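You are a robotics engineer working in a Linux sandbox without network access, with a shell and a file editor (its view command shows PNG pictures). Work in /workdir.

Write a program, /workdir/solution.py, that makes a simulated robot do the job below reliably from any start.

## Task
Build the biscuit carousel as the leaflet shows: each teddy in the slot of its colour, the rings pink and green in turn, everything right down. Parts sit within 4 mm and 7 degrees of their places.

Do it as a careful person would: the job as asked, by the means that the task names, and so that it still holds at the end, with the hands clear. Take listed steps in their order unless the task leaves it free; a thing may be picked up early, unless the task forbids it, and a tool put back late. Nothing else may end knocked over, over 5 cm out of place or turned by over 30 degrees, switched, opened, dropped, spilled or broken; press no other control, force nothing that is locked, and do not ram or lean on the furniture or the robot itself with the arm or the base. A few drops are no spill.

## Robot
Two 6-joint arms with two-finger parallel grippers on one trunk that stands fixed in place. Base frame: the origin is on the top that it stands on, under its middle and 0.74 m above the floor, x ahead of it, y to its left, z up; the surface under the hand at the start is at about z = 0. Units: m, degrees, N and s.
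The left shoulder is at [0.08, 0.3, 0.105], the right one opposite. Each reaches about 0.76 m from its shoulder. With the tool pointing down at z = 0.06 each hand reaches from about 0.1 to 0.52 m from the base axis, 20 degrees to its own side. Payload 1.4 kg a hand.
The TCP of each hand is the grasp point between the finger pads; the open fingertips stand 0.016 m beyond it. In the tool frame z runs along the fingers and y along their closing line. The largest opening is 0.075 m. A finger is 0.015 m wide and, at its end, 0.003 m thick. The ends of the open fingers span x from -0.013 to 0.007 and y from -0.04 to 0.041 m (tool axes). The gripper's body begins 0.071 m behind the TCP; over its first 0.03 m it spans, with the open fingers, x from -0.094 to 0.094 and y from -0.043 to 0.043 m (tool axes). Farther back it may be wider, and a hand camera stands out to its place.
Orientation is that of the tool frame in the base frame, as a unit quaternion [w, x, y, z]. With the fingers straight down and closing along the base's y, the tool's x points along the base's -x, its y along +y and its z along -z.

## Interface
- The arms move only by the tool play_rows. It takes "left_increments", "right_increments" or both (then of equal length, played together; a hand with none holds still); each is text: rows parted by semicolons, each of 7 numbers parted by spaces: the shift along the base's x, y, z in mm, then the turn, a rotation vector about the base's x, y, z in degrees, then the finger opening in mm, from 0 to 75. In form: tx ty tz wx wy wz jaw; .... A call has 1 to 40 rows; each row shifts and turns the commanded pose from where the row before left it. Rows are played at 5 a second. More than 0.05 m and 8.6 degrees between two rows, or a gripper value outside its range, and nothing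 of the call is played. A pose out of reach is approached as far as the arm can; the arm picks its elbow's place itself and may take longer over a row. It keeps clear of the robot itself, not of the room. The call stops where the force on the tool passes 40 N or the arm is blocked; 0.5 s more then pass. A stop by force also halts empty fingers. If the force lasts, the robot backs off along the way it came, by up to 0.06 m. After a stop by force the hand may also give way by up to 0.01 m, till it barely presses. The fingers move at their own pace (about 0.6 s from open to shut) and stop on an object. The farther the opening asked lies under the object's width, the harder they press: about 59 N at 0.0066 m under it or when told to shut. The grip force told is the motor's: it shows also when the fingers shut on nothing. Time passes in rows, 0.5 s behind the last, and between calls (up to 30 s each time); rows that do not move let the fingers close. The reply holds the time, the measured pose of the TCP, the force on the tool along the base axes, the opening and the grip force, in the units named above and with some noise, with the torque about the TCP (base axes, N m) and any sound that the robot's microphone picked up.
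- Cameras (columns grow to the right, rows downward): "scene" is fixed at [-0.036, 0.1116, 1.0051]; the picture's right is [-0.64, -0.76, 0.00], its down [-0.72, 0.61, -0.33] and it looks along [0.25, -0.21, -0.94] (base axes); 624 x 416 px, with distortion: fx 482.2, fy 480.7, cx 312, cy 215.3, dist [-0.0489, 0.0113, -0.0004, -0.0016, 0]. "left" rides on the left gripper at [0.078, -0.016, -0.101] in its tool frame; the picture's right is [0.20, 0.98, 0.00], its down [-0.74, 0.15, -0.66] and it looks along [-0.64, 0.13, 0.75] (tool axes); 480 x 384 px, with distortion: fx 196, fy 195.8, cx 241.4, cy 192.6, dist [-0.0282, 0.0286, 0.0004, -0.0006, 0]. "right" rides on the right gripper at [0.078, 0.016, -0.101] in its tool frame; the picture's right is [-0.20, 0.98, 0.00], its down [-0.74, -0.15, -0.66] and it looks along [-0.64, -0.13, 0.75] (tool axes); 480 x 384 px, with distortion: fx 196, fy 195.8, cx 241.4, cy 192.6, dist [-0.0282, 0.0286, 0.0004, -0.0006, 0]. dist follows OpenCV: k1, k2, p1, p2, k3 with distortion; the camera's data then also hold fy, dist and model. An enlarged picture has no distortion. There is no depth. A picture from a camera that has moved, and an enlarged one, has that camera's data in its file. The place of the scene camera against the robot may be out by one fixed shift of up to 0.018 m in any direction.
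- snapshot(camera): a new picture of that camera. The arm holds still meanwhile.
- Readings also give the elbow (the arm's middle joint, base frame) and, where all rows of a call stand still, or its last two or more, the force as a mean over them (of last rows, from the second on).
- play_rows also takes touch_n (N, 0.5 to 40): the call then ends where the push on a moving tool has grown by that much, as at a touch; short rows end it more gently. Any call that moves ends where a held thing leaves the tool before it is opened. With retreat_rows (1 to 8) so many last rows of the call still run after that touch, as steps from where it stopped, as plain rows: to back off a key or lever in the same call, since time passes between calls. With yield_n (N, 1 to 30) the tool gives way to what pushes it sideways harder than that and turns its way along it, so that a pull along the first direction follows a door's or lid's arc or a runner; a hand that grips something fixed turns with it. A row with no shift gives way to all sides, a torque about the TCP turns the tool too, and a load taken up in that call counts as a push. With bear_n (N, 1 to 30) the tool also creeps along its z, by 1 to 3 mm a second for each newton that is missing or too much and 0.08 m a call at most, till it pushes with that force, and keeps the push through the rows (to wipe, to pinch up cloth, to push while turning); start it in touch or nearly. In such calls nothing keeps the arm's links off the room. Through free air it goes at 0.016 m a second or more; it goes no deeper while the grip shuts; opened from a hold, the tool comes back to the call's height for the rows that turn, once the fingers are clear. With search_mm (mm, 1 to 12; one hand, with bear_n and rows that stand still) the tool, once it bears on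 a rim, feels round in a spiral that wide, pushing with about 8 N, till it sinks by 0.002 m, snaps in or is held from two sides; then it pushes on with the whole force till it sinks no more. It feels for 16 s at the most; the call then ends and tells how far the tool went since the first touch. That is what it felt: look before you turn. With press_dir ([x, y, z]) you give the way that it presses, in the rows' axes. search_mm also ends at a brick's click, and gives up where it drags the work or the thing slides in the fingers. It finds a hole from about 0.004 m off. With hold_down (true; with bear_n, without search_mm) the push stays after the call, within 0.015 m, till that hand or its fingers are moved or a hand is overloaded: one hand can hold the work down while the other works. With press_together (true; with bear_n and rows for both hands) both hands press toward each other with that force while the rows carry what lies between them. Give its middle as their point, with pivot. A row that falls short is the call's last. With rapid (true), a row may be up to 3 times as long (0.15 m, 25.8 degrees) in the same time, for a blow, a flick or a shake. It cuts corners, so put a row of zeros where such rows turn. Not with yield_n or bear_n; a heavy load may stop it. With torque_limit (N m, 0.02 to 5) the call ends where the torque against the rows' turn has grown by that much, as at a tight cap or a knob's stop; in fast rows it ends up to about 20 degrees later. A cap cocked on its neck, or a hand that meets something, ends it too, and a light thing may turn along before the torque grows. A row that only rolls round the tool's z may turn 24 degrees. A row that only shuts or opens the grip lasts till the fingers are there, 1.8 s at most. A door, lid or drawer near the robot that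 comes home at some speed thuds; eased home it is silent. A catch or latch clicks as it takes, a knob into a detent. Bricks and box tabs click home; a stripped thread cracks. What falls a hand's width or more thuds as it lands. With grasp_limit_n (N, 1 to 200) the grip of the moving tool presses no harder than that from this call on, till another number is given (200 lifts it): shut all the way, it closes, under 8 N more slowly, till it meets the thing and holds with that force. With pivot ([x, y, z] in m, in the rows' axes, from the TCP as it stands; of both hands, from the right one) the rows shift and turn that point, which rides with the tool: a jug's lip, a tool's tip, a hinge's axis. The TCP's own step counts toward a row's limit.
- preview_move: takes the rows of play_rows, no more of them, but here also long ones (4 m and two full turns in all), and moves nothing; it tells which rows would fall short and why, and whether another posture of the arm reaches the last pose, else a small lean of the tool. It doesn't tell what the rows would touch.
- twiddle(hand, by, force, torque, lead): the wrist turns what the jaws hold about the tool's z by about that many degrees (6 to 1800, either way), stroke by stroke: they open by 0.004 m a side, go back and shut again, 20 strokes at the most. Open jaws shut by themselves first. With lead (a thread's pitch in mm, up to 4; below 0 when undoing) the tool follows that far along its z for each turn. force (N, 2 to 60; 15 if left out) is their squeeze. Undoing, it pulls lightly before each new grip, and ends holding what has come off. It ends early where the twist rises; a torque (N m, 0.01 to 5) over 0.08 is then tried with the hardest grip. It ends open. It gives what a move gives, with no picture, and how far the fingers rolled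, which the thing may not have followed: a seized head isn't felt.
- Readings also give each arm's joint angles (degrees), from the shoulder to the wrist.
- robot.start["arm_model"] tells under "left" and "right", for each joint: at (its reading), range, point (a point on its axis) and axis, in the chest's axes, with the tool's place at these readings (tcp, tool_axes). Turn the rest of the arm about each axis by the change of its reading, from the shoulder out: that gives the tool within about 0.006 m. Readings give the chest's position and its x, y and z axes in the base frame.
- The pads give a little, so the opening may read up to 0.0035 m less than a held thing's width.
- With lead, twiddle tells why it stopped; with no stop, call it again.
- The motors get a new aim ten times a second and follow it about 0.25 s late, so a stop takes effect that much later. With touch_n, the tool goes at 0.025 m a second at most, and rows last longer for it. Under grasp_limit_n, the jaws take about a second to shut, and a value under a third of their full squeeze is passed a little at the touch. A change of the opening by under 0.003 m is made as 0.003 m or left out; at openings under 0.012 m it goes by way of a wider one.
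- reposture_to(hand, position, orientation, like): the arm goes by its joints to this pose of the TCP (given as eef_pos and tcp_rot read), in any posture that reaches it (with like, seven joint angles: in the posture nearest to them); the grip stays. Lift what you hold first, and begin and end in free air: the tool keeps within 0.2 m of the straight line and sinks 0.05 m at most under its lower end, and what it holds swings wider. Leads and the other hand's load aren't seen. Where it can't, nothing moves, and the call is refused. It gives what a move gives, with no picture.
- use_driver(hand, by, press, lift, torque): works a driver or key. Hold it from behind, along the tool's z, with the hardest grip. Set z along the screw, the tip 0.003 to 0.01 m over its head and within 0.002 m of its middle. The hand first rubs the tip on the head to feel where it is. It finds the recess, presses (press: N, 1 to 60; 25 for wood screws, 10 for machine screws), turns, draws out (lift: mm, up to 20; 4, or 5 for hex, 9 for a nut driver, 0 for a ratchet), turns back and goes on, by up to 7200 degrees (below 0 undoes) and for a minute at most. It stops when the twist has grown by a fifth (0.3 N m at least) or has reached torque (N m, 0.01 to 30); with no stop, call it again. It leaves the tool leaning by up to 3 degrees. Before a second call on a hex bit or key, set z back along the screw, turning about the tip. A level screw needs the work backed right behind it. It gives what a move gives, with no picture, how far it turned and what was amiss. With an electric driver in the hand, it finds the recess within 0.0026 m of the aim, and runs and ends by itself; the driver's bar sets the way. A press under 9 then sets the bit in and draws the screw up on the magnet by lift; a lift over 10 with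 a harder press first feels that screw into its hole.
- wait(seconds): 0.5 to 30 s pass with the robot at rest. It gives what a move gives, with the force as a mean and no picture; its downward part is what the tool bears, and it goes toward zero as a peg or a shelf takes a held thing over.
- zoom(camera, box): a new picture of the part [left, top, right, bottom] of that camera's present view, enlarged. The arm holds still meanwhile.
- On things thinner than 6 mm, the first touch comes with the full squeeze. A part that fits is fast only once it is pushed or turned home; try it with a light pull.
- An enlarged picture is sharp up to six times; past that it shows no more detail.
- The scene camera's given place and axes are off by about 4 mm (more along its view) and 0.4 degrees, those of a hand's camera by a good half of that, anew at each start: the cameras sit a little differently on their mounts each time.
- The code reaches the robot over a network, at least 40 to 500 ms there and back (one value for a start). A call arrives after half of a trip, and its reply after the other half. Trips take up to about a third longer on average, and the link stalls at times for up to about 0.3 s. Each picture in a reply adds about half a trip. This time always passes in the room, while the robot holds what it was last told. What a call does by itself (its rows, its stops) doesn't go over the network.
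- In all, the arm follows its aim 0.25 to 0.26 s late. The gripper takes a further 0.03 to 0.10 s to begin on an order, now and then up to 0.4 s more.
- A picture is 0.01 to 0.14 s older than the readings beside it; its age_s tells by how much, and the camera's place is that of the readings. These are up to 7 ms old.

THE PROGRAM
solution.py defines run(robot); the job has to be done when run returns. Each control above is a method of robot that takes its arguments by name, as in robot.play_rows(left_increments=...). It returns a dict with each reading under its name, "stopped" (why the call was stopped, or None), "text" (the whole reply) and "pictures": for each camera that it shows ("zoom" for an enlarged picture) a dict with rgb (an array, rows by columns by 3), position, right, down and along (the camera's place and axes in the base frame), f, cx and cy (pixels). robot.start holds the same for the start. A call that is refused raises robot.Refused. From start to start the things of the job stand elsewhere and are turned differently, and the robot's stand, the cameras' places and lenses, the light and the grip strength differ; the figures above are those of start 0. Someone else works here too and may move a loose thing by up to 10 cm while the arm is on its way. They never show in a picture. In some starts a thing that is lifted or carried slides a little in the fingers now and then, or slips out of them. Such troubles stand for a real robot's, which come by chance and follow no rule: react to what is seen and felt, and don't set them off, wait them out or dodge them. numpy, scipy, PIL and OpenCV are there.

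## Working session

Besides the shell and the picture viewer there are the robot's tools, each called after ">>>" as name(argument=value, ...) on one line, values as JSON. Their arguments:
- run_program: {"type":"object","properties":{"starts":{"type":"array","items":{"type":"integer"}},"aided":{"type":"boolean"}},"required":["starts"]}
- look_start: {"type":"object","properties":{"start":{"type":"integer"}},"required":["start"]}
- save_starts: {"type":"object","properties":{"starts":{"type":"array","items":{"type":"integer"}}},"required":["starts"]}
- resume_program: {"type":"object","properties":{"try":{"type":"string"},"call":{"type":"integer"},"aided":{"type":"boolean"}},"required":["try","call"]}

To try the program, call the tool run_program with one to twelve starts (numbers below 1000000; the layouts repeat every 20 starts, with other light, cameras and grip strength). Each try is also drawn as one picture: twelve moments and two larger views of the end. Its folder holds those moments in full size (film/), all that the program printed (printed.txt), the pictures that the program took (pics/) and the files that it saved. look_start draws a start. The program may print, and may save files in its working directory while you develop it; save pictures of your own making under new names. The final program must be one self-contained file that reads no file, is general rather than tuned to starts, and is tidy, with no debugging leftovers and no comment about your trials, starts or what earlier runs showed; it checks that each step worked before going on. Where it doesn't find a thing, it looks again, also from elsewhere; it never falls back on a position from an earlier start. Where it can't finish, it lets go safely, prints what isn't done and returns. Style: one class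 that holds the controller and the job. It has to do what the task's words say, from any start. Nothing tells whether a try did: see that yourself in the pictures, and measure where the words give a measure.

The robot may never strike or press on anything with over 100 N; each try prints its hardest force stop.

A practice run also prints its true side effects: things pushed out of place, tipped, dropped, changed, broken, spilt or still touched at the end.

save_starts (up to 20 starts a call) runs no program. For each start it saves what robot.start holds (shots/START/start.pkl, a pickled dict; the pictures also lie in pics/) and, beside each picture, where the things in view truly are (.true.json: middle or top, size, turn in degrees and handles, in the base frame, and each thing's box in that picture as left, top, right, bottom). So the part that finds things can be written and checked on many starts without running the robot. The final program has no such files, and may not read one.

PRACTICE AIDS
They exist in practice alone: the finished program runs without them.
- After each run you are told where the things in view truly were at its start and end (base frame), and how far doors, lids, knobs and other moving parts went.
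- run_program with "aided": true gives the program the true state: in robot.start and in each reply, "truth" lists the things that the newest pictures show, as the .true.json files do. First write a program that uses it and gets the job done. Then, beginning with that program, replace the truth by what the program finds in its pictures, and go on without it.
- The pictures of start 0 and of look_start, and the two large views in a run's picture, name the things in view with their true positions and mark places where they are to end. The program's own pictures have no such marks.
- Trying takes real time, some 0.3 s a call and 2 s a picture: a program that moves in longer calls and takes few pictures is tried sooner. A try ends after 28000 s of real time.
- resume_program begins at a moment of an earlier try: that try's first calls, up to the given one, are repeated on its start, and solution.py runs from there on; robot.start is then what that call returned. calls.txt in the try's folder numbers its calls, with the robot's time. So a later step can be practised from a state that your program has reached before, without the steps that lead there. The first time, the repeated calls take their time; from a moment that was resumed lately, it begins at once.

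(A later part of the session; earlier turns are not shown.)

```bash
cd /workdir; cat src/d_arm.py
```

```text
# ---------------------------------------------------------------- arms

LINKS = (shift(), shift(20, 0, 105), shift(0, 0, 264), shift(-60, 0, 245), shift(0, 0, 74), shift())
AXES = np.array([Z, Y, Y, Y, X, Z])
FLANGE = shift(44, 0, 166.3)
LOWEST, HIGHEST = np.radians([(-140, -80, 24, -86, -80, -116), (140, 110, 160, 86, 80, 116)])
DEAD_BAND, SHOULDER_DRAG = np.radians([0.22, 0.1, 0.6, 0.48, 0.42, 0.34]), np.radians(0.5) / 300
BACKLASH = np.radians(0.17)
USUAL_SAG = np.radians([2, 1, 2, 1.5]) / 1000
ERROR_SPREAD = np.r_[np.radians([1.5] * 6), np.radians([1] * 4) / 1000, spread(2, 2, 2, 0.25, 0.25, 0.25)]
WIDEST = 75
PAD = shift(z=9)
FINGER = ((16, -5, 6, 3), (0, -15, 7, 6), (-20, -33, 8, 13), (-35, -49, 9, 20), (-48, -93, 10, 24), (-71, -93, 10, 27))


@lru_cache(None)
def gripper_shape(opening):
    """The gripper in the tool frame; a finger is given by height, back, front and thickness."""
    pieces = [hull([(x, side * (opening / 2 + y), z) for z, back, front, thick in FINGER[k:k + 2]
                    for x in (back, front) for y in (0, thick)]) for side in (1, -1) for k in range(len(FINGER) - 1)]
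    pieces += [box((-97, 8), (-43, 43), (-92, -62)), box((-95, -14), (-30, 30), (-166, -92))]
    return Shape(pieces, [(-15, 0, -10, 25, opening / 2 + 16, 26, 0), (-43, 0, -64, 54, opening / 2 + 27, 28, 0),
                          (-54, 0, -129, 41, 30, 37, 10), (45, 0, -103, 48, 30, 15, 10)])


@lru_cache(None)
def gripper_points(opening):
    points = gripper_shape(opening).surface(7)
    coarse = np.unique(points // 14, axis=0, return_index=True)[1]
    return np.r_[points[points[:, 2] > -40], points[coarse][points[coarse, 2] <= -40]]


@lru_cache(None)
def limb_shape(extent):
    return Shape([loft(circle(8), [(0, -30), (36, -30), (36, extent + 30), (0, extent + 30)], 'plain')],
                 [drum(38, -35, extent + 35)])


def picture_pose(picture):
    left, _, right = np.linalg.svd(np.c_[picture['right'], picture['down'], picture['along']])
    return pose(np.array(picture['position']) * 1000, left @ right)


class Arm:
    """One arm's geometry, its last readings, and the errors that lie between those and the truth."""

    def __init__(self, name, start):
        self.name, self.foot = name, np.array([60, 300 if name == 'left' else -300, 0])
        self.errors = np.zeros(len(ERROR_SPREAD))
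        self.reading, self.joints, self.slack = None, None, 0
        self.width, self.opening, self.squeeze = WIDEST, WIDEST, 0
        self.load, self.load_pose = None, None
        self.failed_at = []
        self.update(start)
        self.command = self.reading
        self.lens = start['pictures'][name]
        self.mount = inverse(self.reading) @ picture_pose(self.lens)

    def update(self, reply):
        w, x, y, z = reply[self.name + '_tcp_rot']
        self.width, self.squeeze = reply[self.name + '_gripper_width'] * 1000, reply[self.name + '_grasp_force']
        self.read(pose(np.array(reply[self.name + '_eef_pos']) * 1000, Rotation.from_quat([x, y, z, w]).as_matrix()))

    def read(self, reading):
        joints = self.solve(reading)
        if self.joints is not None:
            self.slack = np.clip(self.slack - joints[0] + self.joints[0], -BACKLASH, BACKLASH)
        self.reading, self.joints = reading, joints
        if self.load:
            self.load.pose = self.tool @ self.load_pose

    def frames(self, joints):
        frame, result = pose(self.foot), []
        for link, axis, joint in zip(LINKS, AXES, joints):
            frame = frame @ link @ pose(rotation=spin(axis * joint))
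            result.append(frame)
        return np.array(result + [frame @ FLANGE])

    def tool_at(self, joints):
        return self.frames(joints)[-1]

    def solve(self, tool):
        """The joints for a tool pose; out of reach, the elbow comes out straight."""
        wrist = apply(tool, -FLANGE[:3, 3]) - self.foot
        swing = np.arctan2(wrist[1], wrist[0])
        axes = spin(-swing * Z) @ tool[:3, :3]
        pitch = np.arctan2(axes[0, 2], axes[2, 2]) % (2 * np.pi)
        out, up = np.hypot(*wrist[:2]) - 20 - 74 * np.sin(pitch), wrist[2] - 105 - 74 * np.cos(pitch)
        upper, fore = 264, np.hypot(60, 245)
        bend = np.arccos(np.clip((out ** 2 + up ** 2 - upper ** 2 - fore ** 2) / (2 * upper * fore), -1, 1))
        shoulder = np.arctan2(out, up) - np.arctan2(fore * np.sin(bend), upper + fore * np.cos(bend))
        elbow = bend + np.arctan2(60, 245)
        return np.array([swing, shoulder, elbow, pitch - shoulder - elbow,
                         -np.arcsin(np.clip(axes[1, 2], -1, 1)), np.arctan2(axes[1, 0], axes[1, 1])])

    def levers(self, joints):
        """The arm of the hand's weight about each joint."""
        frames = self.frames(joints)
        moments = np.cross(apply(frames[-1], (-44, 0, -110)) - frames[:6, :3, 3], -Z)
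        return np.einsum('ij,ijk,ik->i', moments, frames[:6, :3, :3], AXES)

    def dead_band(self, joints):
        """How far friction lets each joint trail its command."""
        return DEAD_BAND + np.eye(6)[1] * SHOULDER_DRAG * abs(self.levers(joints))

    def deviation(self, joints, errors):
        """True joint angles less their readings: offsets, and sag under the hand's weight."""
        return errors[:6] + np.r_[0, USUAL_SAG + errors[6:10], 0] * self.levers(joints)

    def true_tool(self, joints, slack=0, errors=None):
        errors = self.errors if errors is None else errors
        return self.tool_at(joints + self.deviation(joints, errors) + np.eye(6)[0] * slack)

    def joints_for(self, tool):
        """The readings at which the tool truly has this pose."""
        true = self.solve(tool)
        return true - self.deviation(true - self.deviation(true, self.errors), self.errors)

    @property
    def tool(self):
        return self.true_tool(self.joints, self.slack)

    def camera_at(self, tool, robot=()):
        return Camera(tool @ self.mount @ from_twist(self.errors[10:]), self.lens['f'],
                      (self.lens['cx'], self.lens['cy']), self.lens['rgb'].shape[1::-1], robot)

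    def bodies(self, tool, opening):
        """The gripper and the limbs as things, for a tool pose."""
        frames = self.frames(self.solve(tool))
        limbs = ((frames[1], 264), (frames[2] @ turn(Y, -13.8), 252), (frames[3], 74))
        return [Thing('gripper', 'plain', tool, gripper_shape(round(opening))),
                *(Thing('limb', 'plain', frame, limb_shape(extent)) for frame, extent in limbs)]

    def room_from_itself(self, tool):
        """How much nearer to its own upper arm the hand may come before the robot is apt to refuse."""
        shoulder, elbow = self.frames(self.solve(tool))[1:3, :3, 3]
        column = apply(inverse(tool), np.r_[np.linspace(self.foot, shoulder, 5), np.linspace(shoulder, elbow, 12)])
        return min(cdist(column, gripper_points(WIDEST)).min() - 72, length(column - self.mount[:3, 3]).min() - 84)

    def clearance(self, tool, opening, obstacles, load=None):
        """The least distance from the hand, the forearm and the load's points (tool frame) to an obstacle."""
        frames = self.frames(self.solve(tool))
        limbs = np.r_[np.linspace(frames[2, :3, 3], frames[3, :3, 3], 7), frames[4:5, :3, 3]]
        camera = apply(tool, np.linspace(self.mount[:3, 3], (0, 0, -112), 5))
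        points = gripper_points(round(opening))
        points = apply(tool, points if load is None else np.r_[points, load])
        radii = np.r_[np.full(len(limbs), 40), 18, np.full(4, 10), np.zeros(len(points))]
        return (obstacles.distances(np.r_[limbs, camera, points]) - radii).min()


def room_to_turn(joints):
    """Degrees from the nearest joint limit."""
    return np.degrees(min((joints - LOWEST).min(), (HIGHEST - joints).min()))
```

```bash
cd /workdir; sed -n 1,420p src/e_job.py
```

```text
# ---------------------------------------------------------------- the job

TALLEST = 135
RACK_TOP = 24
LIFT, HOVER, MARGIN, SPARE = 45, 12, 14, 13
GRIP_STIFFNESS, GRIP_STEP = 9, 0.7
TILTS = (0, 12, 24, 35, 45, 58)


class Trouble(Exception):
    """A step did not work."""


@dataclass(eq=False)
class Seat:
    kind: str
    colour: str
    pose: np.ndarray  # in the frame of the carousel's base
    depth: float  # that the part goes down after it has met its slot, hole or dowel
    on: object = None  # the seat of the part that it is sighted by, if that is not the base
    part: Thing = None

    def __str__(self):
        return f'{self.colour} {self.kind}'


def leaflet_steps():
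    """The seats of each step, in the leaflet's order."""
    heights = DECK + RING_HEIGHT * np.arange(6)
    corners = [turn(Z, 45 + 90 * k) @ shift(HOLE_RADIUS) for k in range(4)]
    roof = Seat('roof', 'pink', shift(z=heights[5]), DOWEL_TOP - heights[5])
    on_roof = heights[5] + ROOF_PLATE
    return [
        *([Seat('ring', ('pink', 'green')[k % 2], shift(z=z), DOWEL_TOP - z)] for k, z in enumerate(heights[:5])),
        [Seat('teddy', colour, turn(Z, 90 * k) @ shift(SLOT_RADIUS, 0, DECK - TAB) @ turn(Z, 90), TAB)
         for k, colour in enumerate(SLOT_COLOURS)],
        [Seat('pole', 'red', corner @ shift(z=DECK - POLE_DEPTH), POLE_DEPTH) for corner in corners],
        [roof],
        [Seat('meringue', 'pale', corner @ shift(z=on_roof), DECK - POLE_DEPTH + POLE_LENGTH - on_roof, roof)
         for corner in corners],
        [Seat('heart', 'pink', shift(z=heights[5] + ROOF_HEIGHT - STICK_DEPTH) @ turn(Z, 90), STICK_DEPTH, roof)],
    ]


@dataclass
class Plan:
    cost: float
    arm: Arm
    part: Thing
    seat: Seat
    width: float  # between the fingers
    grasp: np.ndarray  # the tool in the part's frame
    delivery: np.ndarray  # the tool in the base's frame, with the part in its seat
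    short: float  # height above the seat at which the part is let go


class CarouselBuilder:
    def __init__(self, robot):
        self.robot = robot
        self.arms = [Arm(name, robot.start) for name in ('left', 'right')]
        self.steps = leaflet_steps()
        self.seats = [seat for step in self.steps for seat in step]
        self.base = None
        self.loose = []
        self.racks = []
        self.lost = []
        self.surveyed = False
        self.origin = None
        self.random = np.random.default_rng(0)

    # ------------------------------------------------------------ the room

    def other(self, arm):
        return self.arms[arm is self.arms[0]]

    def things(self):
        placed = [seat.part for seat in self.seats if seat.part]
        return [*([self.base] if self.base else []), *placed, *self.loose, *self.racks]

    def robot_bodies(self):
        return [body for arm in self.arms for body in arm.bodies(arm.tool, arm.width)]

    def obstacles(self, arm, without=None, others=None, floor=0):
        """Everything that an arm must keep clear of; the leaflet stands behind the work."""
        behind = max([400] + [thing.foot[0] + (120 if thing is self.base else 38)
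                              for thing in [*self.racks, self.base] if thing])
        other = self.other(arm)
        return Obstacles([
            *(thing for thing in self.things() if thing is not without and thing is not arm.load),
            *(other.bodies(other.tool, WIDEST) if others is None else others),
            fixture(shift(), slab(2000, 2000, -200, floor if self.surveyed else TALLEST)),
            fixture(shift(behind) @ turn(Y, 12) @ shift(200), slab(200, 2000, -100, 1000)),
            fixture(shift(), drum(58, 0, 1000)),
            *(fixture(pose(each.foot), drum(55, 0, 145)) for each in self.arms)])

    # ------------------------------------------------------------ moving

    def play(self, arm, path, in_touch=False):
        """Plays a row for each set of joint readings, leading every joint by its dead band."""
        lead, last, rows = arm.solve(arm.command) - arm.joints, arm.joints, []
        driven = abs(path[-1] - arm.joints) > np.radians(0.3)
        for joints in path:
            moving, way, band = abs(joints - last) > np.radians(0.04), np.sign(joints - last), arm.dead_band(joints)
            lead = np.where(moving, way * np.clip(way * lead, band, 2 * band), lead)
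            last = np.where(moving, joints, last)
            command = arm.tool_at(last + lead)
            step = np.r_[command[:3, 3] - arm.command[:3, 3], np.degrees(to_twist(command @ inverse(arm.command))[3:])]
            cuts = int(max(length(step[:3]) / 48, length(step[3:]) / 8.3)) + 1
            rows += [(*step / cuts, arm.opening)] * cuts
            arm.command = command
        for done in range(0, len(rows), 40):
            self.send(arm, rows[done:done + 40])
        if not in_touch:
            miss = arm.joints - path[-1]
            arm.command = arm.tool_at(last + lead + 0.25 * driven * np.clip(miss, -0.012, 0.012))
            if abs(miss).max() > np.radians(3):
                raise Trouble(f'the {arm.name} arm did not get where it was sent')

    def send(self, arm, rows):
        text = ';'.join(' '.join(f'{value:.3f}' for value in row) for row in rows)
        reply = self.robot.play_rows(**{arm.name + '_increments': text})
        for each in self.arms:
            each.update(reply)
        if reply['stopped'] or 'out of reach' in reply['text']:
            arm.command = arm.reading
            raise Trouble(f'the {arm.name} arm stopped: {reply["stopped"] or "out of reach"}')

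    def set_fingers(self, arm, *openings):
        arm.opening = openings[-1]
        self.send(arm, [(0, 0, 0, 0, 0, 0, opening) for opening in openings])

    def glide(self, arm, goal, speed=8, in_touch=False):
        """Moves the tool along a straight line, by about `speed` millimetres a row."""
        start = arm.tool
        step = to_twist(inverse(start) @ goal)
        count = int(max(length(step[:3]), length(step[3:]) * 200) / speed) + 2
        path = np.array([arm.joints_for(start @ from_twist(step * share)) for share in eased(count)])
        swing = path[:, 0] - arm.joints[0] - arm.slack
        path[:, 0] += np.where(abs(swing) > np.radians(0.04), np.sign(swing) * BACKLASH, -arm.slack)
        self.play(arm, path, in_touch)

    def route(self, arm, goal):
        """Joint readings at the corners of a clear way to a tool pose, or None."""
        obstacles = self.obstacles(arm, floor=15)
        load = apply(arm.load_pose, arm.load.shape.surface(8)) if arm.load else None

        def room(joints):
            tool = arm.true_tool(joints)
            return min(arm.clearance(tool, arm.opening, obstacles, load), MARGIN + 0.4 * arm.room_from_itself(tool))

        def is_clear(a, b):
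            """Near the two ends, a leg may be as tight as they are."""
            count = int(rows_between(arm, nodes[a], nodes[b]) * 2.5) + 1
            early, late = (min(rooms[end] - 1.5, MARGIN) for end in (a, b))
            return all(room(nodes[a] + (nodes[b] - nodes[a]) * k / count) > min(MARGIN, early + 2 * k, late + 2 * (count - k))
                       for k in self.random.permutation(np.arange(1, count)))

        def offer(stations):
            for joints in stations:
                if room_to_turn(joints) > 1 and room(joints) > min(MARGIN, min(rooms[:2]) + 5):
                    nodes.append(joints)
                    rooms.append(room(joints))

        nodes = [arm.joints, arm.joints_for(goal)]
        rooms, known = [room(joints) for joints in nodes], {}
        for tool, joints in zip((arm.tool, goal), nodes[:2]):
            inward = unit((arm.foot - tool[:3, 3]) * (1, 1, 0))
            offer(arm.joints_for(pose(back * inward + up * Z) @ tool)
                  for up, back in ((25, 0), (55, 0), (100, 0), (40, 40), (100, 50), (150, 120)))
            offer([arm.joints_for(self.tucked(arm, np.degrees(joints[0])))])
        for _ in range(4):
            tools = np.array([arm.tool_at(joints)[:3, 3] for joints in nodes])
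            costs = 40 + length(tools - tools[:, None]) + 60 * length(np.array(nodes) - np.array(nodes)[:, None])
            while way := cheapest_way(costs, [leg for leg, clear in known.items() if not clear]):
                for leg in zip(way, way[1:]):
                    if leg not in known:
                        known[leg] = known[leg[::-1]] = is_clear(*leg)
                    if not known[leg]:
                        break
                else:
                    return [nodes[k] for k in way[1:]]
            ends = np.array(nodes)[self.random.integers(len(nodes), size=(2, 30))]
            offer(ends[0] + (ends[1] - ends[0]) * self.random.random((30, 1)) + self.random.normal(0, 0.2, (30, 6)))
        return None

    def try_travel(self, arm, goal):
        """Takes the tool to a pose if there is a clear way; the other arm makes room if it has to."""
        other = self.other(arm)
        taken = arm.clearance(goal, arm.opening, Obstacles(other.bodies(other.tool, WIDEST))) < MARGIN
        corners = None if taken else self.route(arm, goal)
        if corners is None and not other.load and self.park(other):
            corners = self.route(arm, goal)
        if corners:
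            self.follow(arm, corners)
        return bool(corners)

    def travel(self, arm, goal):
        if not self.try_travel(arm, goal):
            raise Trouble(f'there is no clear way for the {arm.name} arm')

    def follow(self, arm, corners):
        path = []
        for start, end in zip([arm.joints, *corners], corners):
            path += [start + (end - start) * share for share in eased(int(rows_between(arm, start, end)) + 2)]
        self.play(arm, path)

    @staticmethod
    def tucked(arm, azimuth):
        return pose(arm.foot) @ turn(Z, azimuth) @ shift(210, 0, 250) @ pointing(0, 35)

    def park(self, arm):
        corners = self.route(arm, self.tucked(arm, np.sign(arm.foot[1]) * 30))
        if corners:
            self.follow(arm, corners)
        return bool(corners)

    # ------------------------------------------------------------ looking

    def look(self, arm, centre, radius):
        """An enlarged picture of a ball of space, by one hand's camera."""
        camera = arm.camera_at(arm.tool)
        corners = camera.project(centre + radius * np.r_[np.eye(3), -np.eye(3)] @ camera.pose[:3, :3].T)
        half = camera.size / 2 * np.clip((np.ptp(corners, axis=0) / camera.size).max(), 1 / 6, 0.6)
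        middle = np.clip((corners.min(0) + corners.max(0)) / 2, half, camera.size - half)
        reply = self.robot.zoom(camera=arm.name, box=[round(value) for value in (*middle - half, *middle + half)])
        picture = reply['pictures']['zoom']
        arm.read(picture_pose(picture) @ inverse(arm.mount))
        return View(picture, arm.camera_at(arm.tool).pose, self.robot_bodies())

    def viewpoints(self, arm, target, distances, elevations, rolls=(0,)):
        """Tool poses within reach from which the hand's camera has a target in front of the fingers."""
        for azimuth, distance, elevation, roll in product(range(-120, 121, 15), distances, elevations, rolls):
            sight = pointing(azimuth, 90 - elevation)
            tool = (pose(target - distance * sight[:3, 2]) @ sight @ turn(Z, roll) @ turn(Y, 12)
                    @ pose(-arm.mount[:3, 3]))
            if room_to_turn(arm.joints_for(tool)) > 3 and arm.room_from_itself(tool) > 5:
                yield tool

    def go_and_look(self, target, radius, arms=None):
        """Looks at a place from a clear viewpoint that is picked with some chance in it."""
        options = [(length(apply(tool, arm.mount[:3, 3]) - target) + 150 * length(arm.joints_for(tool)[4:])
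                    + 0.3 * length(arm.foot - target) + 80 * self.random.random(), arm, tool) for arm in arms or self.arms
                   for tool in self.viewpoints(arm, target, (300, 370, 450, 550), (35, 50, 65))]
        for _, arm, tool in sorted(options, key=first):
            if arm.clearance(tool, arm.opening, self.obstacles(arm, others=[])) > 25 and self.try_travel(arm, tool):
                return arm, self.look(arm, target, radius)
        raise Trouble('no viewpoint within reach')

    def find_base(self, arm, view, centre, radius):
        """The base as a sharp picture shows it to an arm that may be far off in its reckoning, or None."""
        def settle(start):
            base.pose = start
            freedom = Freedom(base, pose(base.foot + DECK * Z), spread(20, 20, 20, 5, 5, 5))
            result = fit([view], [base], [freedom], reaches=(8, 5, 3, 2, 1.2, 0.8))
            return result.share(base), view, base.pose, freedom.frame, result.information

        base = Thing('base', 'white', np.eye(4))
        for _ in range(2):
            found = [(0,)]
            for height in (0, -25, 25):
                found += map(settle, view.search(base, shift(z=height), centre, radius, 1))
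                share, *sighting = max(found, key=first)
                if share > 0.65:
                    return sighting
            if share < 0.3:
                break
            centre, radius = apply(sighting[1], DECK * Z), 50
            view = self.look(arm, centre, 95)
        return None

    def calibrate(self):
        """Finds the base, and each arm's errors from how the base looks in different postures."""
        sightings = []
        for attempt in range(6):
            centre = np.array([330, (-80, -300, 140)[attempt % 3], 0])
            if self.sight_base(*self.go_and_look(centre, 260), centre, 300, sightings):
                break
        else:
            raise Trouble('the base is not to be found')
        for arm in self.arms:
            self.park(self.other(arm))
            obstacles = self.obstacles(arm)
            tools = [tool for tool in self.viewpoints(arm, self.base.foot + DECK * Z, (270, 340, 420, 500),
                                                      (30, 45, 60, 75), (-70, 0, 70))
                     if arm.clearance(tool, arm.opening, obstacles) > 35]
            postures = np.array([arm.joints_for(tool) for tool in tools])
            novelty = -length(postures[:, 4:])
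            for attempt in range(14):
                seen = [joints for each, joints, *_ in sightings if each is arm]
                if len(seen) >= 8:
                    break
                pick = np.argmax(novelty)
                novelty = np.minimum(novelty if attempt else np.inf, length(postures - postures[pick]))
                self.travel(arm, tools[pick])
                view = self.look(arm, self.base.foot + DECK * Z, 100 if len(seen) > 2 else 130)
                self.sight_base(arm, view, self.base.foot, 130, sightings)

    def sight_base(self, arm, view, centre, radius, sightings):
        """Adds a sighting of the base, and solves anew for the arms' errors and the base's place."""
        sighting = self.find_base(arm, view, centre, radius)
        if sighting is None:
            return False
        view, seen, frame, information = sighting
        doubt = np.linalg.inv(information) + np.diag(spread(0.4, 0.4, 0.4, 0.08, 0.08, 0.08) ** 2)
        sightings.append((arm, arm.joints, arm.slack, inverse(view.pose) @ seen, inverse(frame) @ seen,
                          np.linalg.cholesky(np.linalg.inv(doubt)).T))

        def residuals(values):
            errors = dict(zip(self.arms, values[3:].reshape(2, -1) * ERROR_SPREAD))
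            base, misfits = shift(*values[:2]) @ turn(Z, values[2]), [values[3:]]
            for each, joints, slack, in_camera, in_frame, weight in sightings:
                camera = each.true_tool(joints, slack, errors[each]) @ each.mount @ from_twist(errors[each][10:])
                misfits.append(weight @ to_twist(in_frame @ inverse(camera @ in_camera) @ base @ inverse(in_frame)))
            return np.concatenate(misfits)

        guess = np.r_[seen[:2, 3], heading(seen[:3, 0]), *(each.errors / ERROR_SPREAD for each in self.arms)]
        solution = least_squares(residuals, guess, method='lm', max_nfev=150)
        for each, errors in zip(self.arms, solution.x[3:].reshape(2, -1)):
            each.errors = errors * ERROR_SPREAD
        self.base = Thing('base', 'white', shift(*solution.x[:2]) @ turn(Z, solution.x[2]))
        return True

    # ------------------------------------------------------------ finding the parts

    @staticmethod
    def rack_under(thing):
        """The piece of rack that a part stands in, if it does."""
        halves = {'teddy': (39, 35), 'pole': (24, 35), 'heart': (24, 35)}.get(thing.kind)
        return [fixture(shift(*thing.foot[:2]), slab(*halves, 0, RACK_TOP))] if halves else []

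    def settle_part(self, thing, view, others, aside=()):
        """Fits a part that rests about where it is thought to be, and tells how like it the picture is."""
        kind, aside = KINDS[thing.kind], [copy(each) for each in aside]

        def settle(leeway, reaches):
            doubts = [Freedom(each, pose(thing.centre), spread(1.2, 1.2, 1.2, 0.3, 0.3, 0.3)) for each in aside]
            return fit([view, *aside], [thing], [Freedom(thing, pose(thing.foot), leeway), *doubts],
                       others + self.rack_under(thing), reaches)

        thing.pose = shift(z=kind.rest_height - thing.foot[2]) @ thing.pose
        rise, lean, yaw = kind.leeway
        result = settle(spread(10, 10, rise, lean, lean, yaw), (5, 2.5, 1.2, 0.8))
        if thing.kind == 'ring' and angle(thing.pose[:3, 2], Z) < 7:
            thing.pose = pose(thing.foot)
            result = settle(spread(5, 5, 3, 0.3, 0.3, 0.01), (2, 1))
        contrast = np.mean([each.contrasts(thing, np.zeros((1, 3)), others) for each in (view, *aside)])
        return (result.share(thing) + contrast) / 2

    def candidates(self, view, kind, colour, centre, radius, count, known):
        """Parts of one sort that a picture may show around a centre."""
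        rest = shift(z=KINDS[kind].rest_height)
        probe = Thing(kind, colour, rest)
        return [Thing(kind, colour, start) for start in view.search(probe, rest, centre, radius, count, known)]

    def missing(self):
        """How many parts of each sort are still needed and not known, the large ones first."""
        needed = Counter((seat.kind, seat.colour) for seat in self.seats if not seat.part)
        needed -= Counter((part.kind, part.colour) for part in self.loose)
        return sorted(needed.items(), key=lambda item: list(KINDS).index(item[0][0]))

    def take_stock(self, view, centre, radius):
        """Adds the missing parts that a picture shows."""
        for (kind, colour), count in self.missing():
            known = [thing for thing in self.things() if thing.kind != 'fixture']
            found = [(self.settle_part(thing, view, known), thing)
                     for thing in self.candidates(view, kind, colour, centre, radius, 4 * count + 3, known)]
            for likeness, thing in sorted(found, key=lambda item: -item[0]):
                if count and likeness > KINDS[kind].likeness and Obstacles(known).distances(thing.centre[None])[0] > 18:
                    known.append(thing)
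                    self.loose.append(thing)
                    self.racks += self.rack_under(thing)
                    count -= 1

    def survey(self):
        """Looks over the table, from new viewpoints each time round, until all parts are known."""
        tiles = [np.array([x, self.base.foot[1] + y, 0]) for x, y in (
            (400, 240), (330, -240), (240, 260), (150, 90), (330, 450), (170, -130), (330, -450), (130, 400))]
        tiles, self.lost = [*self.lost * 2, *tiles * 3], []
        for centre in tiles:
            if not self.missing():
                break
            try:
                _, view = self.go_and_look(centre + 30 * Z, 170)
            except Trouble:
                continue
            self.take_stock(view, centre, 200)
        self.surveyed = True

    def lose(self, part):
        self.loose.remove(part)
        self.lost.append(part.foot * (1, 1, 0))

    def locate(self, part, view, aside=()):
        """Fits a loose part anew to a close picture, and for its distance to pictures from aside."""
        others = [thing for thing in self.things() if thing is not part and thing.kind != 'fixture']
        tries = [Thing(part.kind, part.colour, part.pose),
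                 *self.candidates(view, part.kind, part.colour, part.foot, 24, 4, [])]
        likeness, best = max(((self.settle_part(thing, view, others, aside), thing) for thing in tries), key=first)
        if likeness < KINDS[part.kind].likeness - 0.2 or length(best.foot - part.foot) > 30:
            self.lose(part)
            raise Trouble(f'the {part} is not where it was')
        part.pose = view.topped(best) if part.kind == 'pole' else best.pose

    # ------------------------------------------------------------ planning

    @staticmethod
    def awkwardness(arm, tool, width, rise, obstacles):
        """How tight a tool pose and the way straight up from it are for the arm; infinite if they can't be had."""
        tools, opening = [shift(z=height) @ tool for height in np.linspace(0, rise, int(rise / 25) + 2)], round(width + SPARE)
        joints = arm.joints_for(tool)
        turning = min(room_to_turn(joints), room_to_turn(arm.joints_for(tools[-1])))
        if turning < 4 or apply(tool, arm.mount[:3, 3])[2] < 32 or apply(tool, gripper_points(opening))[:, 2].min() < 1.5:
            return np.inf
        cramped = -min(arm.room_from_itself(tool), arm.room_from_itself(tools[-1]), 0)
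        room = min(arm.clearance(each, opening, obstacles) for each in tools)
        strain = abs(joints[4:]) @ (1, 0.6) + (length(tool[:3, 3] - arm.foot) / 420) ** 3
        tightness = 30 / (np.clip(room, 1.5, 25) + 1) + 8 * max(1.5 - room, 0)
        failures = sum((apart(tool, failed) < (130, 12)).all() for failed in arm.failed_at)
        return tightness + 30 / (turning + 2) + strain + cramped + 4 * failures if room > -3 and cramped < 25 else np.inf
```

```bash
cd /workdir; sed -n 421,900p src/e_job.py
```

```text
    @staticmethod
    def grasps(kind):
        """Grips, each with the tool poses in a part's frame that it allows."""
        for grip, tilt in product(kind.grips, TILTS):
            tips = 7 * np.cos(np.radians(tilt)) + 6 * np.sin(np.radians(tilt))
            for bearing in grip.bearings:
                yield grip, shift(z=max(grip.height, grip.floor + tips + 2.5)) @ pointing(bearing, tilt) @ inverse(PAD)

    @staticmethod
    def approach_height(part, grasp):
        """How far above its grasp the fingers are well clear of a part."""
        return max(LIFT, apply(part.pose, part.shape.triangles)[..., 2].max() - (part.pose @ grasp)[2, 3] + 35)

    def delivery(self, arm, seat, grasp, width, obstacles):
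        """The easiest way to seat a part that is held by a grasp: its cost, the tool's pose and the fall that is left."""
        tools = [seat.pose @ spun @ grasp for spun in KINDS[seat.kind].turns]
        return min(((self.awkwardness(arm, shift(z=short) @ self.base.pose @ tool, width, seat.depth + HOVER - short, obstacles)
                     + short / 2, tool, short) for tool in tools for short in ((0, 8, 16) if seat.depth > 50 else (0,))),
                   key=first)

    def plans(self, seat):
        """Each arm's easiest way to bring a fitting part to a seat, the better one first."""
        kind, best = KINDS[seat.kind], []
        parts = [part for part in self.loose if (part.kind, part.colour) == (seat.kind, seat.colour)]
        for arm in [arm for arm in self.arms if arm.load] or self.arms:
            around, plans = {part: self.obstacles(arm, part, [], -100) for part in [None, *parts]}, []
            if arm.load:
                cost, *delivery = self.delivery(arm, seat, inverse(arm.load_pose), arm.width, around[None])
                plans.append(Plan(cost, arm, arm.load, seat, arm.width, inverse(arm.load_pose), *delivery))
            for grip, grasp in [] if arm.load else self.grasps(kind):
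                placing, *delivery = self.delivery(arm, seat, grasp, grip.width, around[None])
                placing += grip.penalty + abs(angle(grasp[:3, 2], -Z) - 20) / 30
                for part, spun in product(parts, kind.turns if placing < np.inf else []):
                    picking = self.awkwardness(arm, part.on_top @ spun @ grasp, grip.width,
                                               self.approach_height(part, spun @ grasp), around[part])
                    plans.append(Plan(picking + placing, arm, part, seat, grip.width, spun @ grasp, *delivery))
            best += sorted(plans, key=lambda plan: plan.cost)[:1]
        return sorted((plan for plan in best if plan.cost < np.inf), key=lambda plan: plan.cost)

    def anchor(self, seat):
        """What a seat is sighted by, and that thing's place on the base."""
        return (seat.on.part, seat.on.pose) if seat.on else (self.base, np.eye(4))

    def watching_posts(self, plan):
        """The poses from which the free hand best sees the part go in, across the carrying hand's own sight."""
        arm, watcher = plan.arm, self.other(plan.arm)
        seated = self.base.pose @ plan.delivery
        hovering = shift(z=plan.seat.depth + HOVER) @ seated
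        held, anchor = Thing(plan.part.kind, plan.part.colour, hovering @ inverse(plan.grasp)), self.anchor(plan.seat)[0]
        bodies = arm.bodies(hovering, plan.width)
        obstacles = self.obstacles(watcher, others=[
            body for tool in (hovering, seated, shift(z=LIFT) @ plan.part.pose @ plan.grasp) for body in arm.bodies(tool, WIDEST)])
        target = (held.centre + anchor.centre) / 2
        posts = [(0, None)] * 3
        for k, tool in enumerate([watcher.tool, *self.viewpoints(watcher, target, (290, 370, 460, 560), (22, 35, 50))]):
            camera = watcher.camera_at(tool)
            sight = target - camera.pose[:3, 3]
            worth = (0.4 + abs(unit(sight) @ hovering[:3, 1])) / (900 + length(sight)) * (1 if k else 1.25)
            if worth > posts[-1][0] and watcher.clearance(tool, WIDEST, obstacles) > 30:
                scene = [held, *self.things(), *bodies, *watcher.bodies(tool, WIDEST)]
                for thing in (held, anchor):
                    worth *= len(camera.edges(thing, scene, 60)[0]) / max(len(camera.edges(thing, (), 60)[0]), 35)
                posts = sorted([*posts, (worth, tool)], key=lambda item: -item[0])[:3]
        return [tool for _, tool in posts if tool is not None]

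    def take_post(self, watcher, posts):
        for post in posts:
            if length(post[:3, 3] - watcher.tool[:3, 3]) < 10 or self.try_travel(watcher, post):
                return post
        return None

    # ------------------------------------------------------------ handling

    def home_in(self, arm, goal, point, tolerance, speed=8):
        """Glides to a pose, and again while a point of the tool is further beside its place than the tolerance."""
        for _ in range(4):
            self.glide(arm, goal, speed)
            miss = apply(arm.tool, point) - apply(goal, point)
            if length(miss * (1, 1, 0.25)) < tolerance:
                break

    def grip(self, arm, part, width):
        """Shuts the fingers by small steps until they press; they take such steps only from a wider opening."""
        squeeze = KINDS[part.kind].squeeze
        for step in range(7):
            opening = max(width - squeeze / GRIP_STIFFNESS - step * GRIP_STEP, 0)
            self.set_fingers(arm, *[arm.width + 3.5] * min(step, 1), opening)
            if arm.squeeze > 0.55 * squeeze:
                return
        self.lose(part)
        raise Trouble(f'the fingers did not meet the {part}')

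    @staticmethod
    def check_hold(arm):
        if arm.squeeze < 1:
            raise Trouble(f'the {arm.load} has left the fingers')

    def go_beside(self, arm, part, above):
        """Goes near a pose above a part, but turned round the part to see it from another side."""
        obstacles, pivot = self.obstacles(arm, others=[]), pose(part.centre)
        tools = [(self.awkwardness(arm, tool, arm.opening, 0, obstacles) - abs(yaw) / 8 + rise / 20, tool)
                 for yaw, rise in product((-40, -30, -20, 20, 30, 40), (0, 25, 50))
                 for tool in [shift(z=rise) @ pivot @ turn(Z, yaw) @ inverse(pivot) @ above]
                 if arm.clearance(tool, arm.opening, obstacles) > MARGIN]
        cost, tool = min([(np.inf, None), *tools], key=first)
        return cost < 20 and self.try_travel(arm, tool)

    def pick(self, plan):
        arm, part, period = plan.arm, plan.part, KINDS[plan.part.kind].period
        planned, hold, rise = part.pose, apply(plan.grasp, PAD[:3, 3]), self.approach_height(part, plan.grasp)

        def measure(aside):
            view = self.look(arm, (part.centre + apply(part.pose, hold)) / 2, min(part.shape.radius + 22, 85))
            self.locate(part, view, aside)
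            return view

        def grasp(height):
            return shift(z=height) @ aligned(part.pose, planned, period) @ plan.grasp

        self.set_fingers(arm, plan.width + SPARE)
        aside = [measure([])] if self.go_beside(arm, part, grasp(rise)) else []
        self.travel(arm, grasp(rise))
        measure(aside)
        self.glide(arm, grasp(rise - 8))
        self.glide(arm, grasp(HOVER))
        measure(aside)
        self.home_in(arm, grasp(0), PAD[:3, 3], 1.5, speed=5)
        self.grip(arm, part, plan.width)
        self.origin = arm.tool
        arm.load, arm.load_pose = part, inverse(arm.tool) @ aligned(part.pose, planned, period)
        arm.load_pose[1, 3] -= apply(arm.load_pose, hold)[1]
        self.glide(arm, shift(z=LIFT) @ arm.tool)
        self.check_hold(arm)

    def sight(self, seat, part, arm):
        """Measures a part and what it goes on from both hands; gives the base's frame and the part's share of edges."""
        anchor, place = self.anchor(seat)
        corners = np.concatenate([apply(thing.pose, thing.shape.triangles[thing.shape.paints > 0, 0]) for thing in (part, anchor)])
        centre = (corners.min(0) + corners.max(0)) / 2
        views = [self.look(each, centre, length(corners - centre).max()) for each in (arm, self.other(arm))]
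        seen = Thing(anchor.kind, anchor.colour, anchor.pose)
        others = [thing for thing in self.things() if thing is not anchor and thing is not part]
        wobble, pad = KINDS[part.kind].wobble, arm.tool @ PAD

        def settle(start, reaches):
            part.pose = start
            freedoms = [Freedom(part, pad, spread(3, 1, 3, wobble * 0.7, wobble, wobble * 0.7)) if part is arm.load else
                        Freedom(part, pose(part.centre), spread(4, 4, 4, wobble, wobble, wobble)),
                        Freedom(seen, pose(seen.centre), spread(4, 4, 3, 1, 1, 1.5)),
                        Freedom(views[1], pose(centre), spread(3, 3, 3, 0.5, 0.5, 0.5))]
            result = fit(views, [part, seen], freedoms, others, reaches)
            return result.share(part), result.share(seen), part.pose, seen.pose

        best = settle(part.pose, (7, 4, 2.5, 1.2, 0.8))
        if part is arm.load:
            start = slid(views, part, pad, 8 * wobble, [seen, *others])
            if (apart(start @ pose(part.shape.centre), part.pose @ pose(part.shape.centre)) > (2.5, 4)).any():
                best = max(best, settle(start, (2.5, 1.2, 0.8)), key=lambda item: item[0] + 0.03 * (item is best))
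        share, anchor_share, part.pose, seen.pose = best
        if anchor_share < 0.4:
            raise Trouble(f'the {anchor.kind} is not where it was')
        return seen.pose @ inverse(place), share

    def aim(self, plan):
        """The tool pose that puts the held part in its seat, as the cameras see both now."""
        arm, part = plan.arm, plan.part
        self.check_hold(arm)
        frame, share = self.sight(plan.seat, part, arm)
        if share < 0.25:
            raise Trouble(f'the {part} is not to be seen in the fingers')
        arm.load_pose = inverse(arm.tool) @ part.pose
        like = frame @ plan.delivery @ arm.load_pose
        return aligned(frame @ plan.seat.pose, like, KINDS[part.kind].period) @ inverse(arm.load_pose)

    def insert(self, plan, nudge):
        """Lowers the held part into its seat, and tells whether it is seen to be down."""
        arm, depth = plan.arm, plan.seat.depth
        goal = self.aim(plan)
        if (apart(goal, self.base.pose @ plan.delivery) > (14, 10)).any():
            raise Trouble(f'the {plan.part} lies otherwise in the fingers than planned')
        self.glide(arm, shift(z=depth + 7) @ goal, 4)
        goal = self.aim(plan)
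        self.home_in(arm, shift(*nudge, depth + 4) @ goal, arm.load_pose[:3, 3], 1, 3)
        for height in [depth - 14] * int(depth > 30) + [plan.short - 2]:
            self.glide(arm, shift(z=height) @ goal, 4, in_touch=True)
            if arm.tool[2, 3] - goal[2, 3] > height + 8:
                break
        goal = self.aim(plan)
        return arm.tool[2, 3] - goal[2, 3] < plan.short + 5

    def place(self, plan):
        arm, part, seat = plan.arm, plan.part, plan.seat
        for attempt in range(4):
            if self.insert(plan, self.random.normal(0, min(attempt, 1.5), 2)):
                break
            self.glide(arm, shift(z=seat.pose[2, 3] + seat.depth + HOVER - part.foot[2]) @ arm.tool, in_touch=True)
        else:
            raise Trouble(f'the {part} does not go in')
        self.set_fingers(arm, plan.width + SPARE)
        arm.load = None
        self.loose.remove(part)
        seat.part, part.pose = part, aligned(self.base.pose @ seat.pose, part.pose, KINDS[part.kind].period)
        self.glide(arm, shift(z=seat.depth + HOVER + 15 - plan.short) @ arm.tool)

    def inspect(self, seat, arm):
        """Checks that a part that was let go sits in its seat."""
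        part = seat.part
        seen = Thing(part.kind, part.colour, part.pose)
        seat.part = None
        try:
            frame, share = self.sight(seat, seen, arm)
        finally:
            seat.part = part
        middle = pose(part.shape.centre)
        off = apart(aligned(frame @ seat.pose, seen.pose, KINDS[part.kind].period) @ middle, seen.pose @ middle)
        return off

    def ordered(self, step):
        """A step's seats, those far from the robot first."""
        return sorted(step, key=lambda seat: -apply(self.base.pose, seat.pose[:3, 3])[0])

    def fill(self, seat):
        plans = self.plans(seat)
        if not plans:
            raise Trouble(f'no arm can bring a {seat} to its seat')
        plan, posts = next(((plan, posts) for plan in plans if (posts := self.watching_posts(plan))), (plans[0], []))
        arm, watcher = plan.arm, self.other(plan.arm)
        if watcher.opening != WIDEST:
            self.set_fingers(watcher, WIDEST)
        post = self.take_post(watcher, posts)
        try:
            if not arm.load:
                self.pick(plan)
            self.travel(arm, shift(z=seat.depth + HOVER) @ self.base.pose @ plan.delivery)
            self.take_post(watcher, posts if post is None else [post, *posts])
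            self.place(plan)
        except Trouble:
            arm.failed_at.append(arm.tool)
            raise
        self.inspect(seat, arm)

    def complete(self, seat):
        for arm in self.arms:
            arm.failed_at.clear()
        for _ in range(5):
            try:
                self.survey()
                return self.fill(seat)
            except Trouble as trouble:
                print(f'Trying again: {trouble}.')
                self.recover()
        raise Trouble(f'the {seat} could not be placed')

    def recover(self):
        """Takes both hands straight up into free air."""
        for arm in self.arms:
            if arm.load and arm.squeeze < 1:
                self.lose(arm.load)
                arm.load = None
            if not arm.load:
                self.set_fingers(arm, min(arm.width + 6, WIDEST))
            for _ in range(7):
                load = apply(arm.load_pose, arm.load.shape.surface(8)) if arm.load else None
                higher = shift(z=20) @ arm.tool
                if (arm.clearance(arm.tool, arm.opening, self.obstacles(arm, others=[], floor=60), load) > 8
                        or room_to_turn(arm.joints_for(higher)) < 1):
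                    break
                self.glide(arm, higher, in_touch=True)

    def rise(self):
        for arm in self.arms:
            self.glide(arm, pose(arm.tool[:3, 3] + (-5, 0, 50)) @ pointing(0, 15), speed=15)
            self.follow(arm, [arm.joints_for(self.tucked(arm, 0))])

    def build(self):
        self.rise()
        self.calibrate()
        for step in self.steps:
            for seat in self.ordered(step):
                if not seat.part:
                    self.complete(seat)
        for arm in self.arms:
            self.park(arm)


def eased(count):
    """Shares of a way for so many rows, slow at both ends."""
    return (1 - np.cos(np.arange(1, count + 1) * np.pi / count)) / 2


def cheapest_way(costs, blocked):
    """The nodes from node 0 to node 1 that cost least without the blocked legs; empty if there is no way."""
    for leg in blocked:
        costs[leg] = 0
    previous, way = dijkstra(costs, indices=1, return_predecessors=True)[1], [0]
    while way[-1] > 1 or len(way) == 1:
        way.append(previous[way[-1]])
    return way if way[-1] == 1 else []


def rows_between(arm, start, end):
    step = to_twist(inverse(arm.tool_at(start)) @ arm.tool_at(end))
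    return max(length(step[:3]) / 25, np.degrees(max(length(step[3:]), abs(end - start).max())) / 4.5)


def run(robot):
    CarouselBuilder(robot).build()
```

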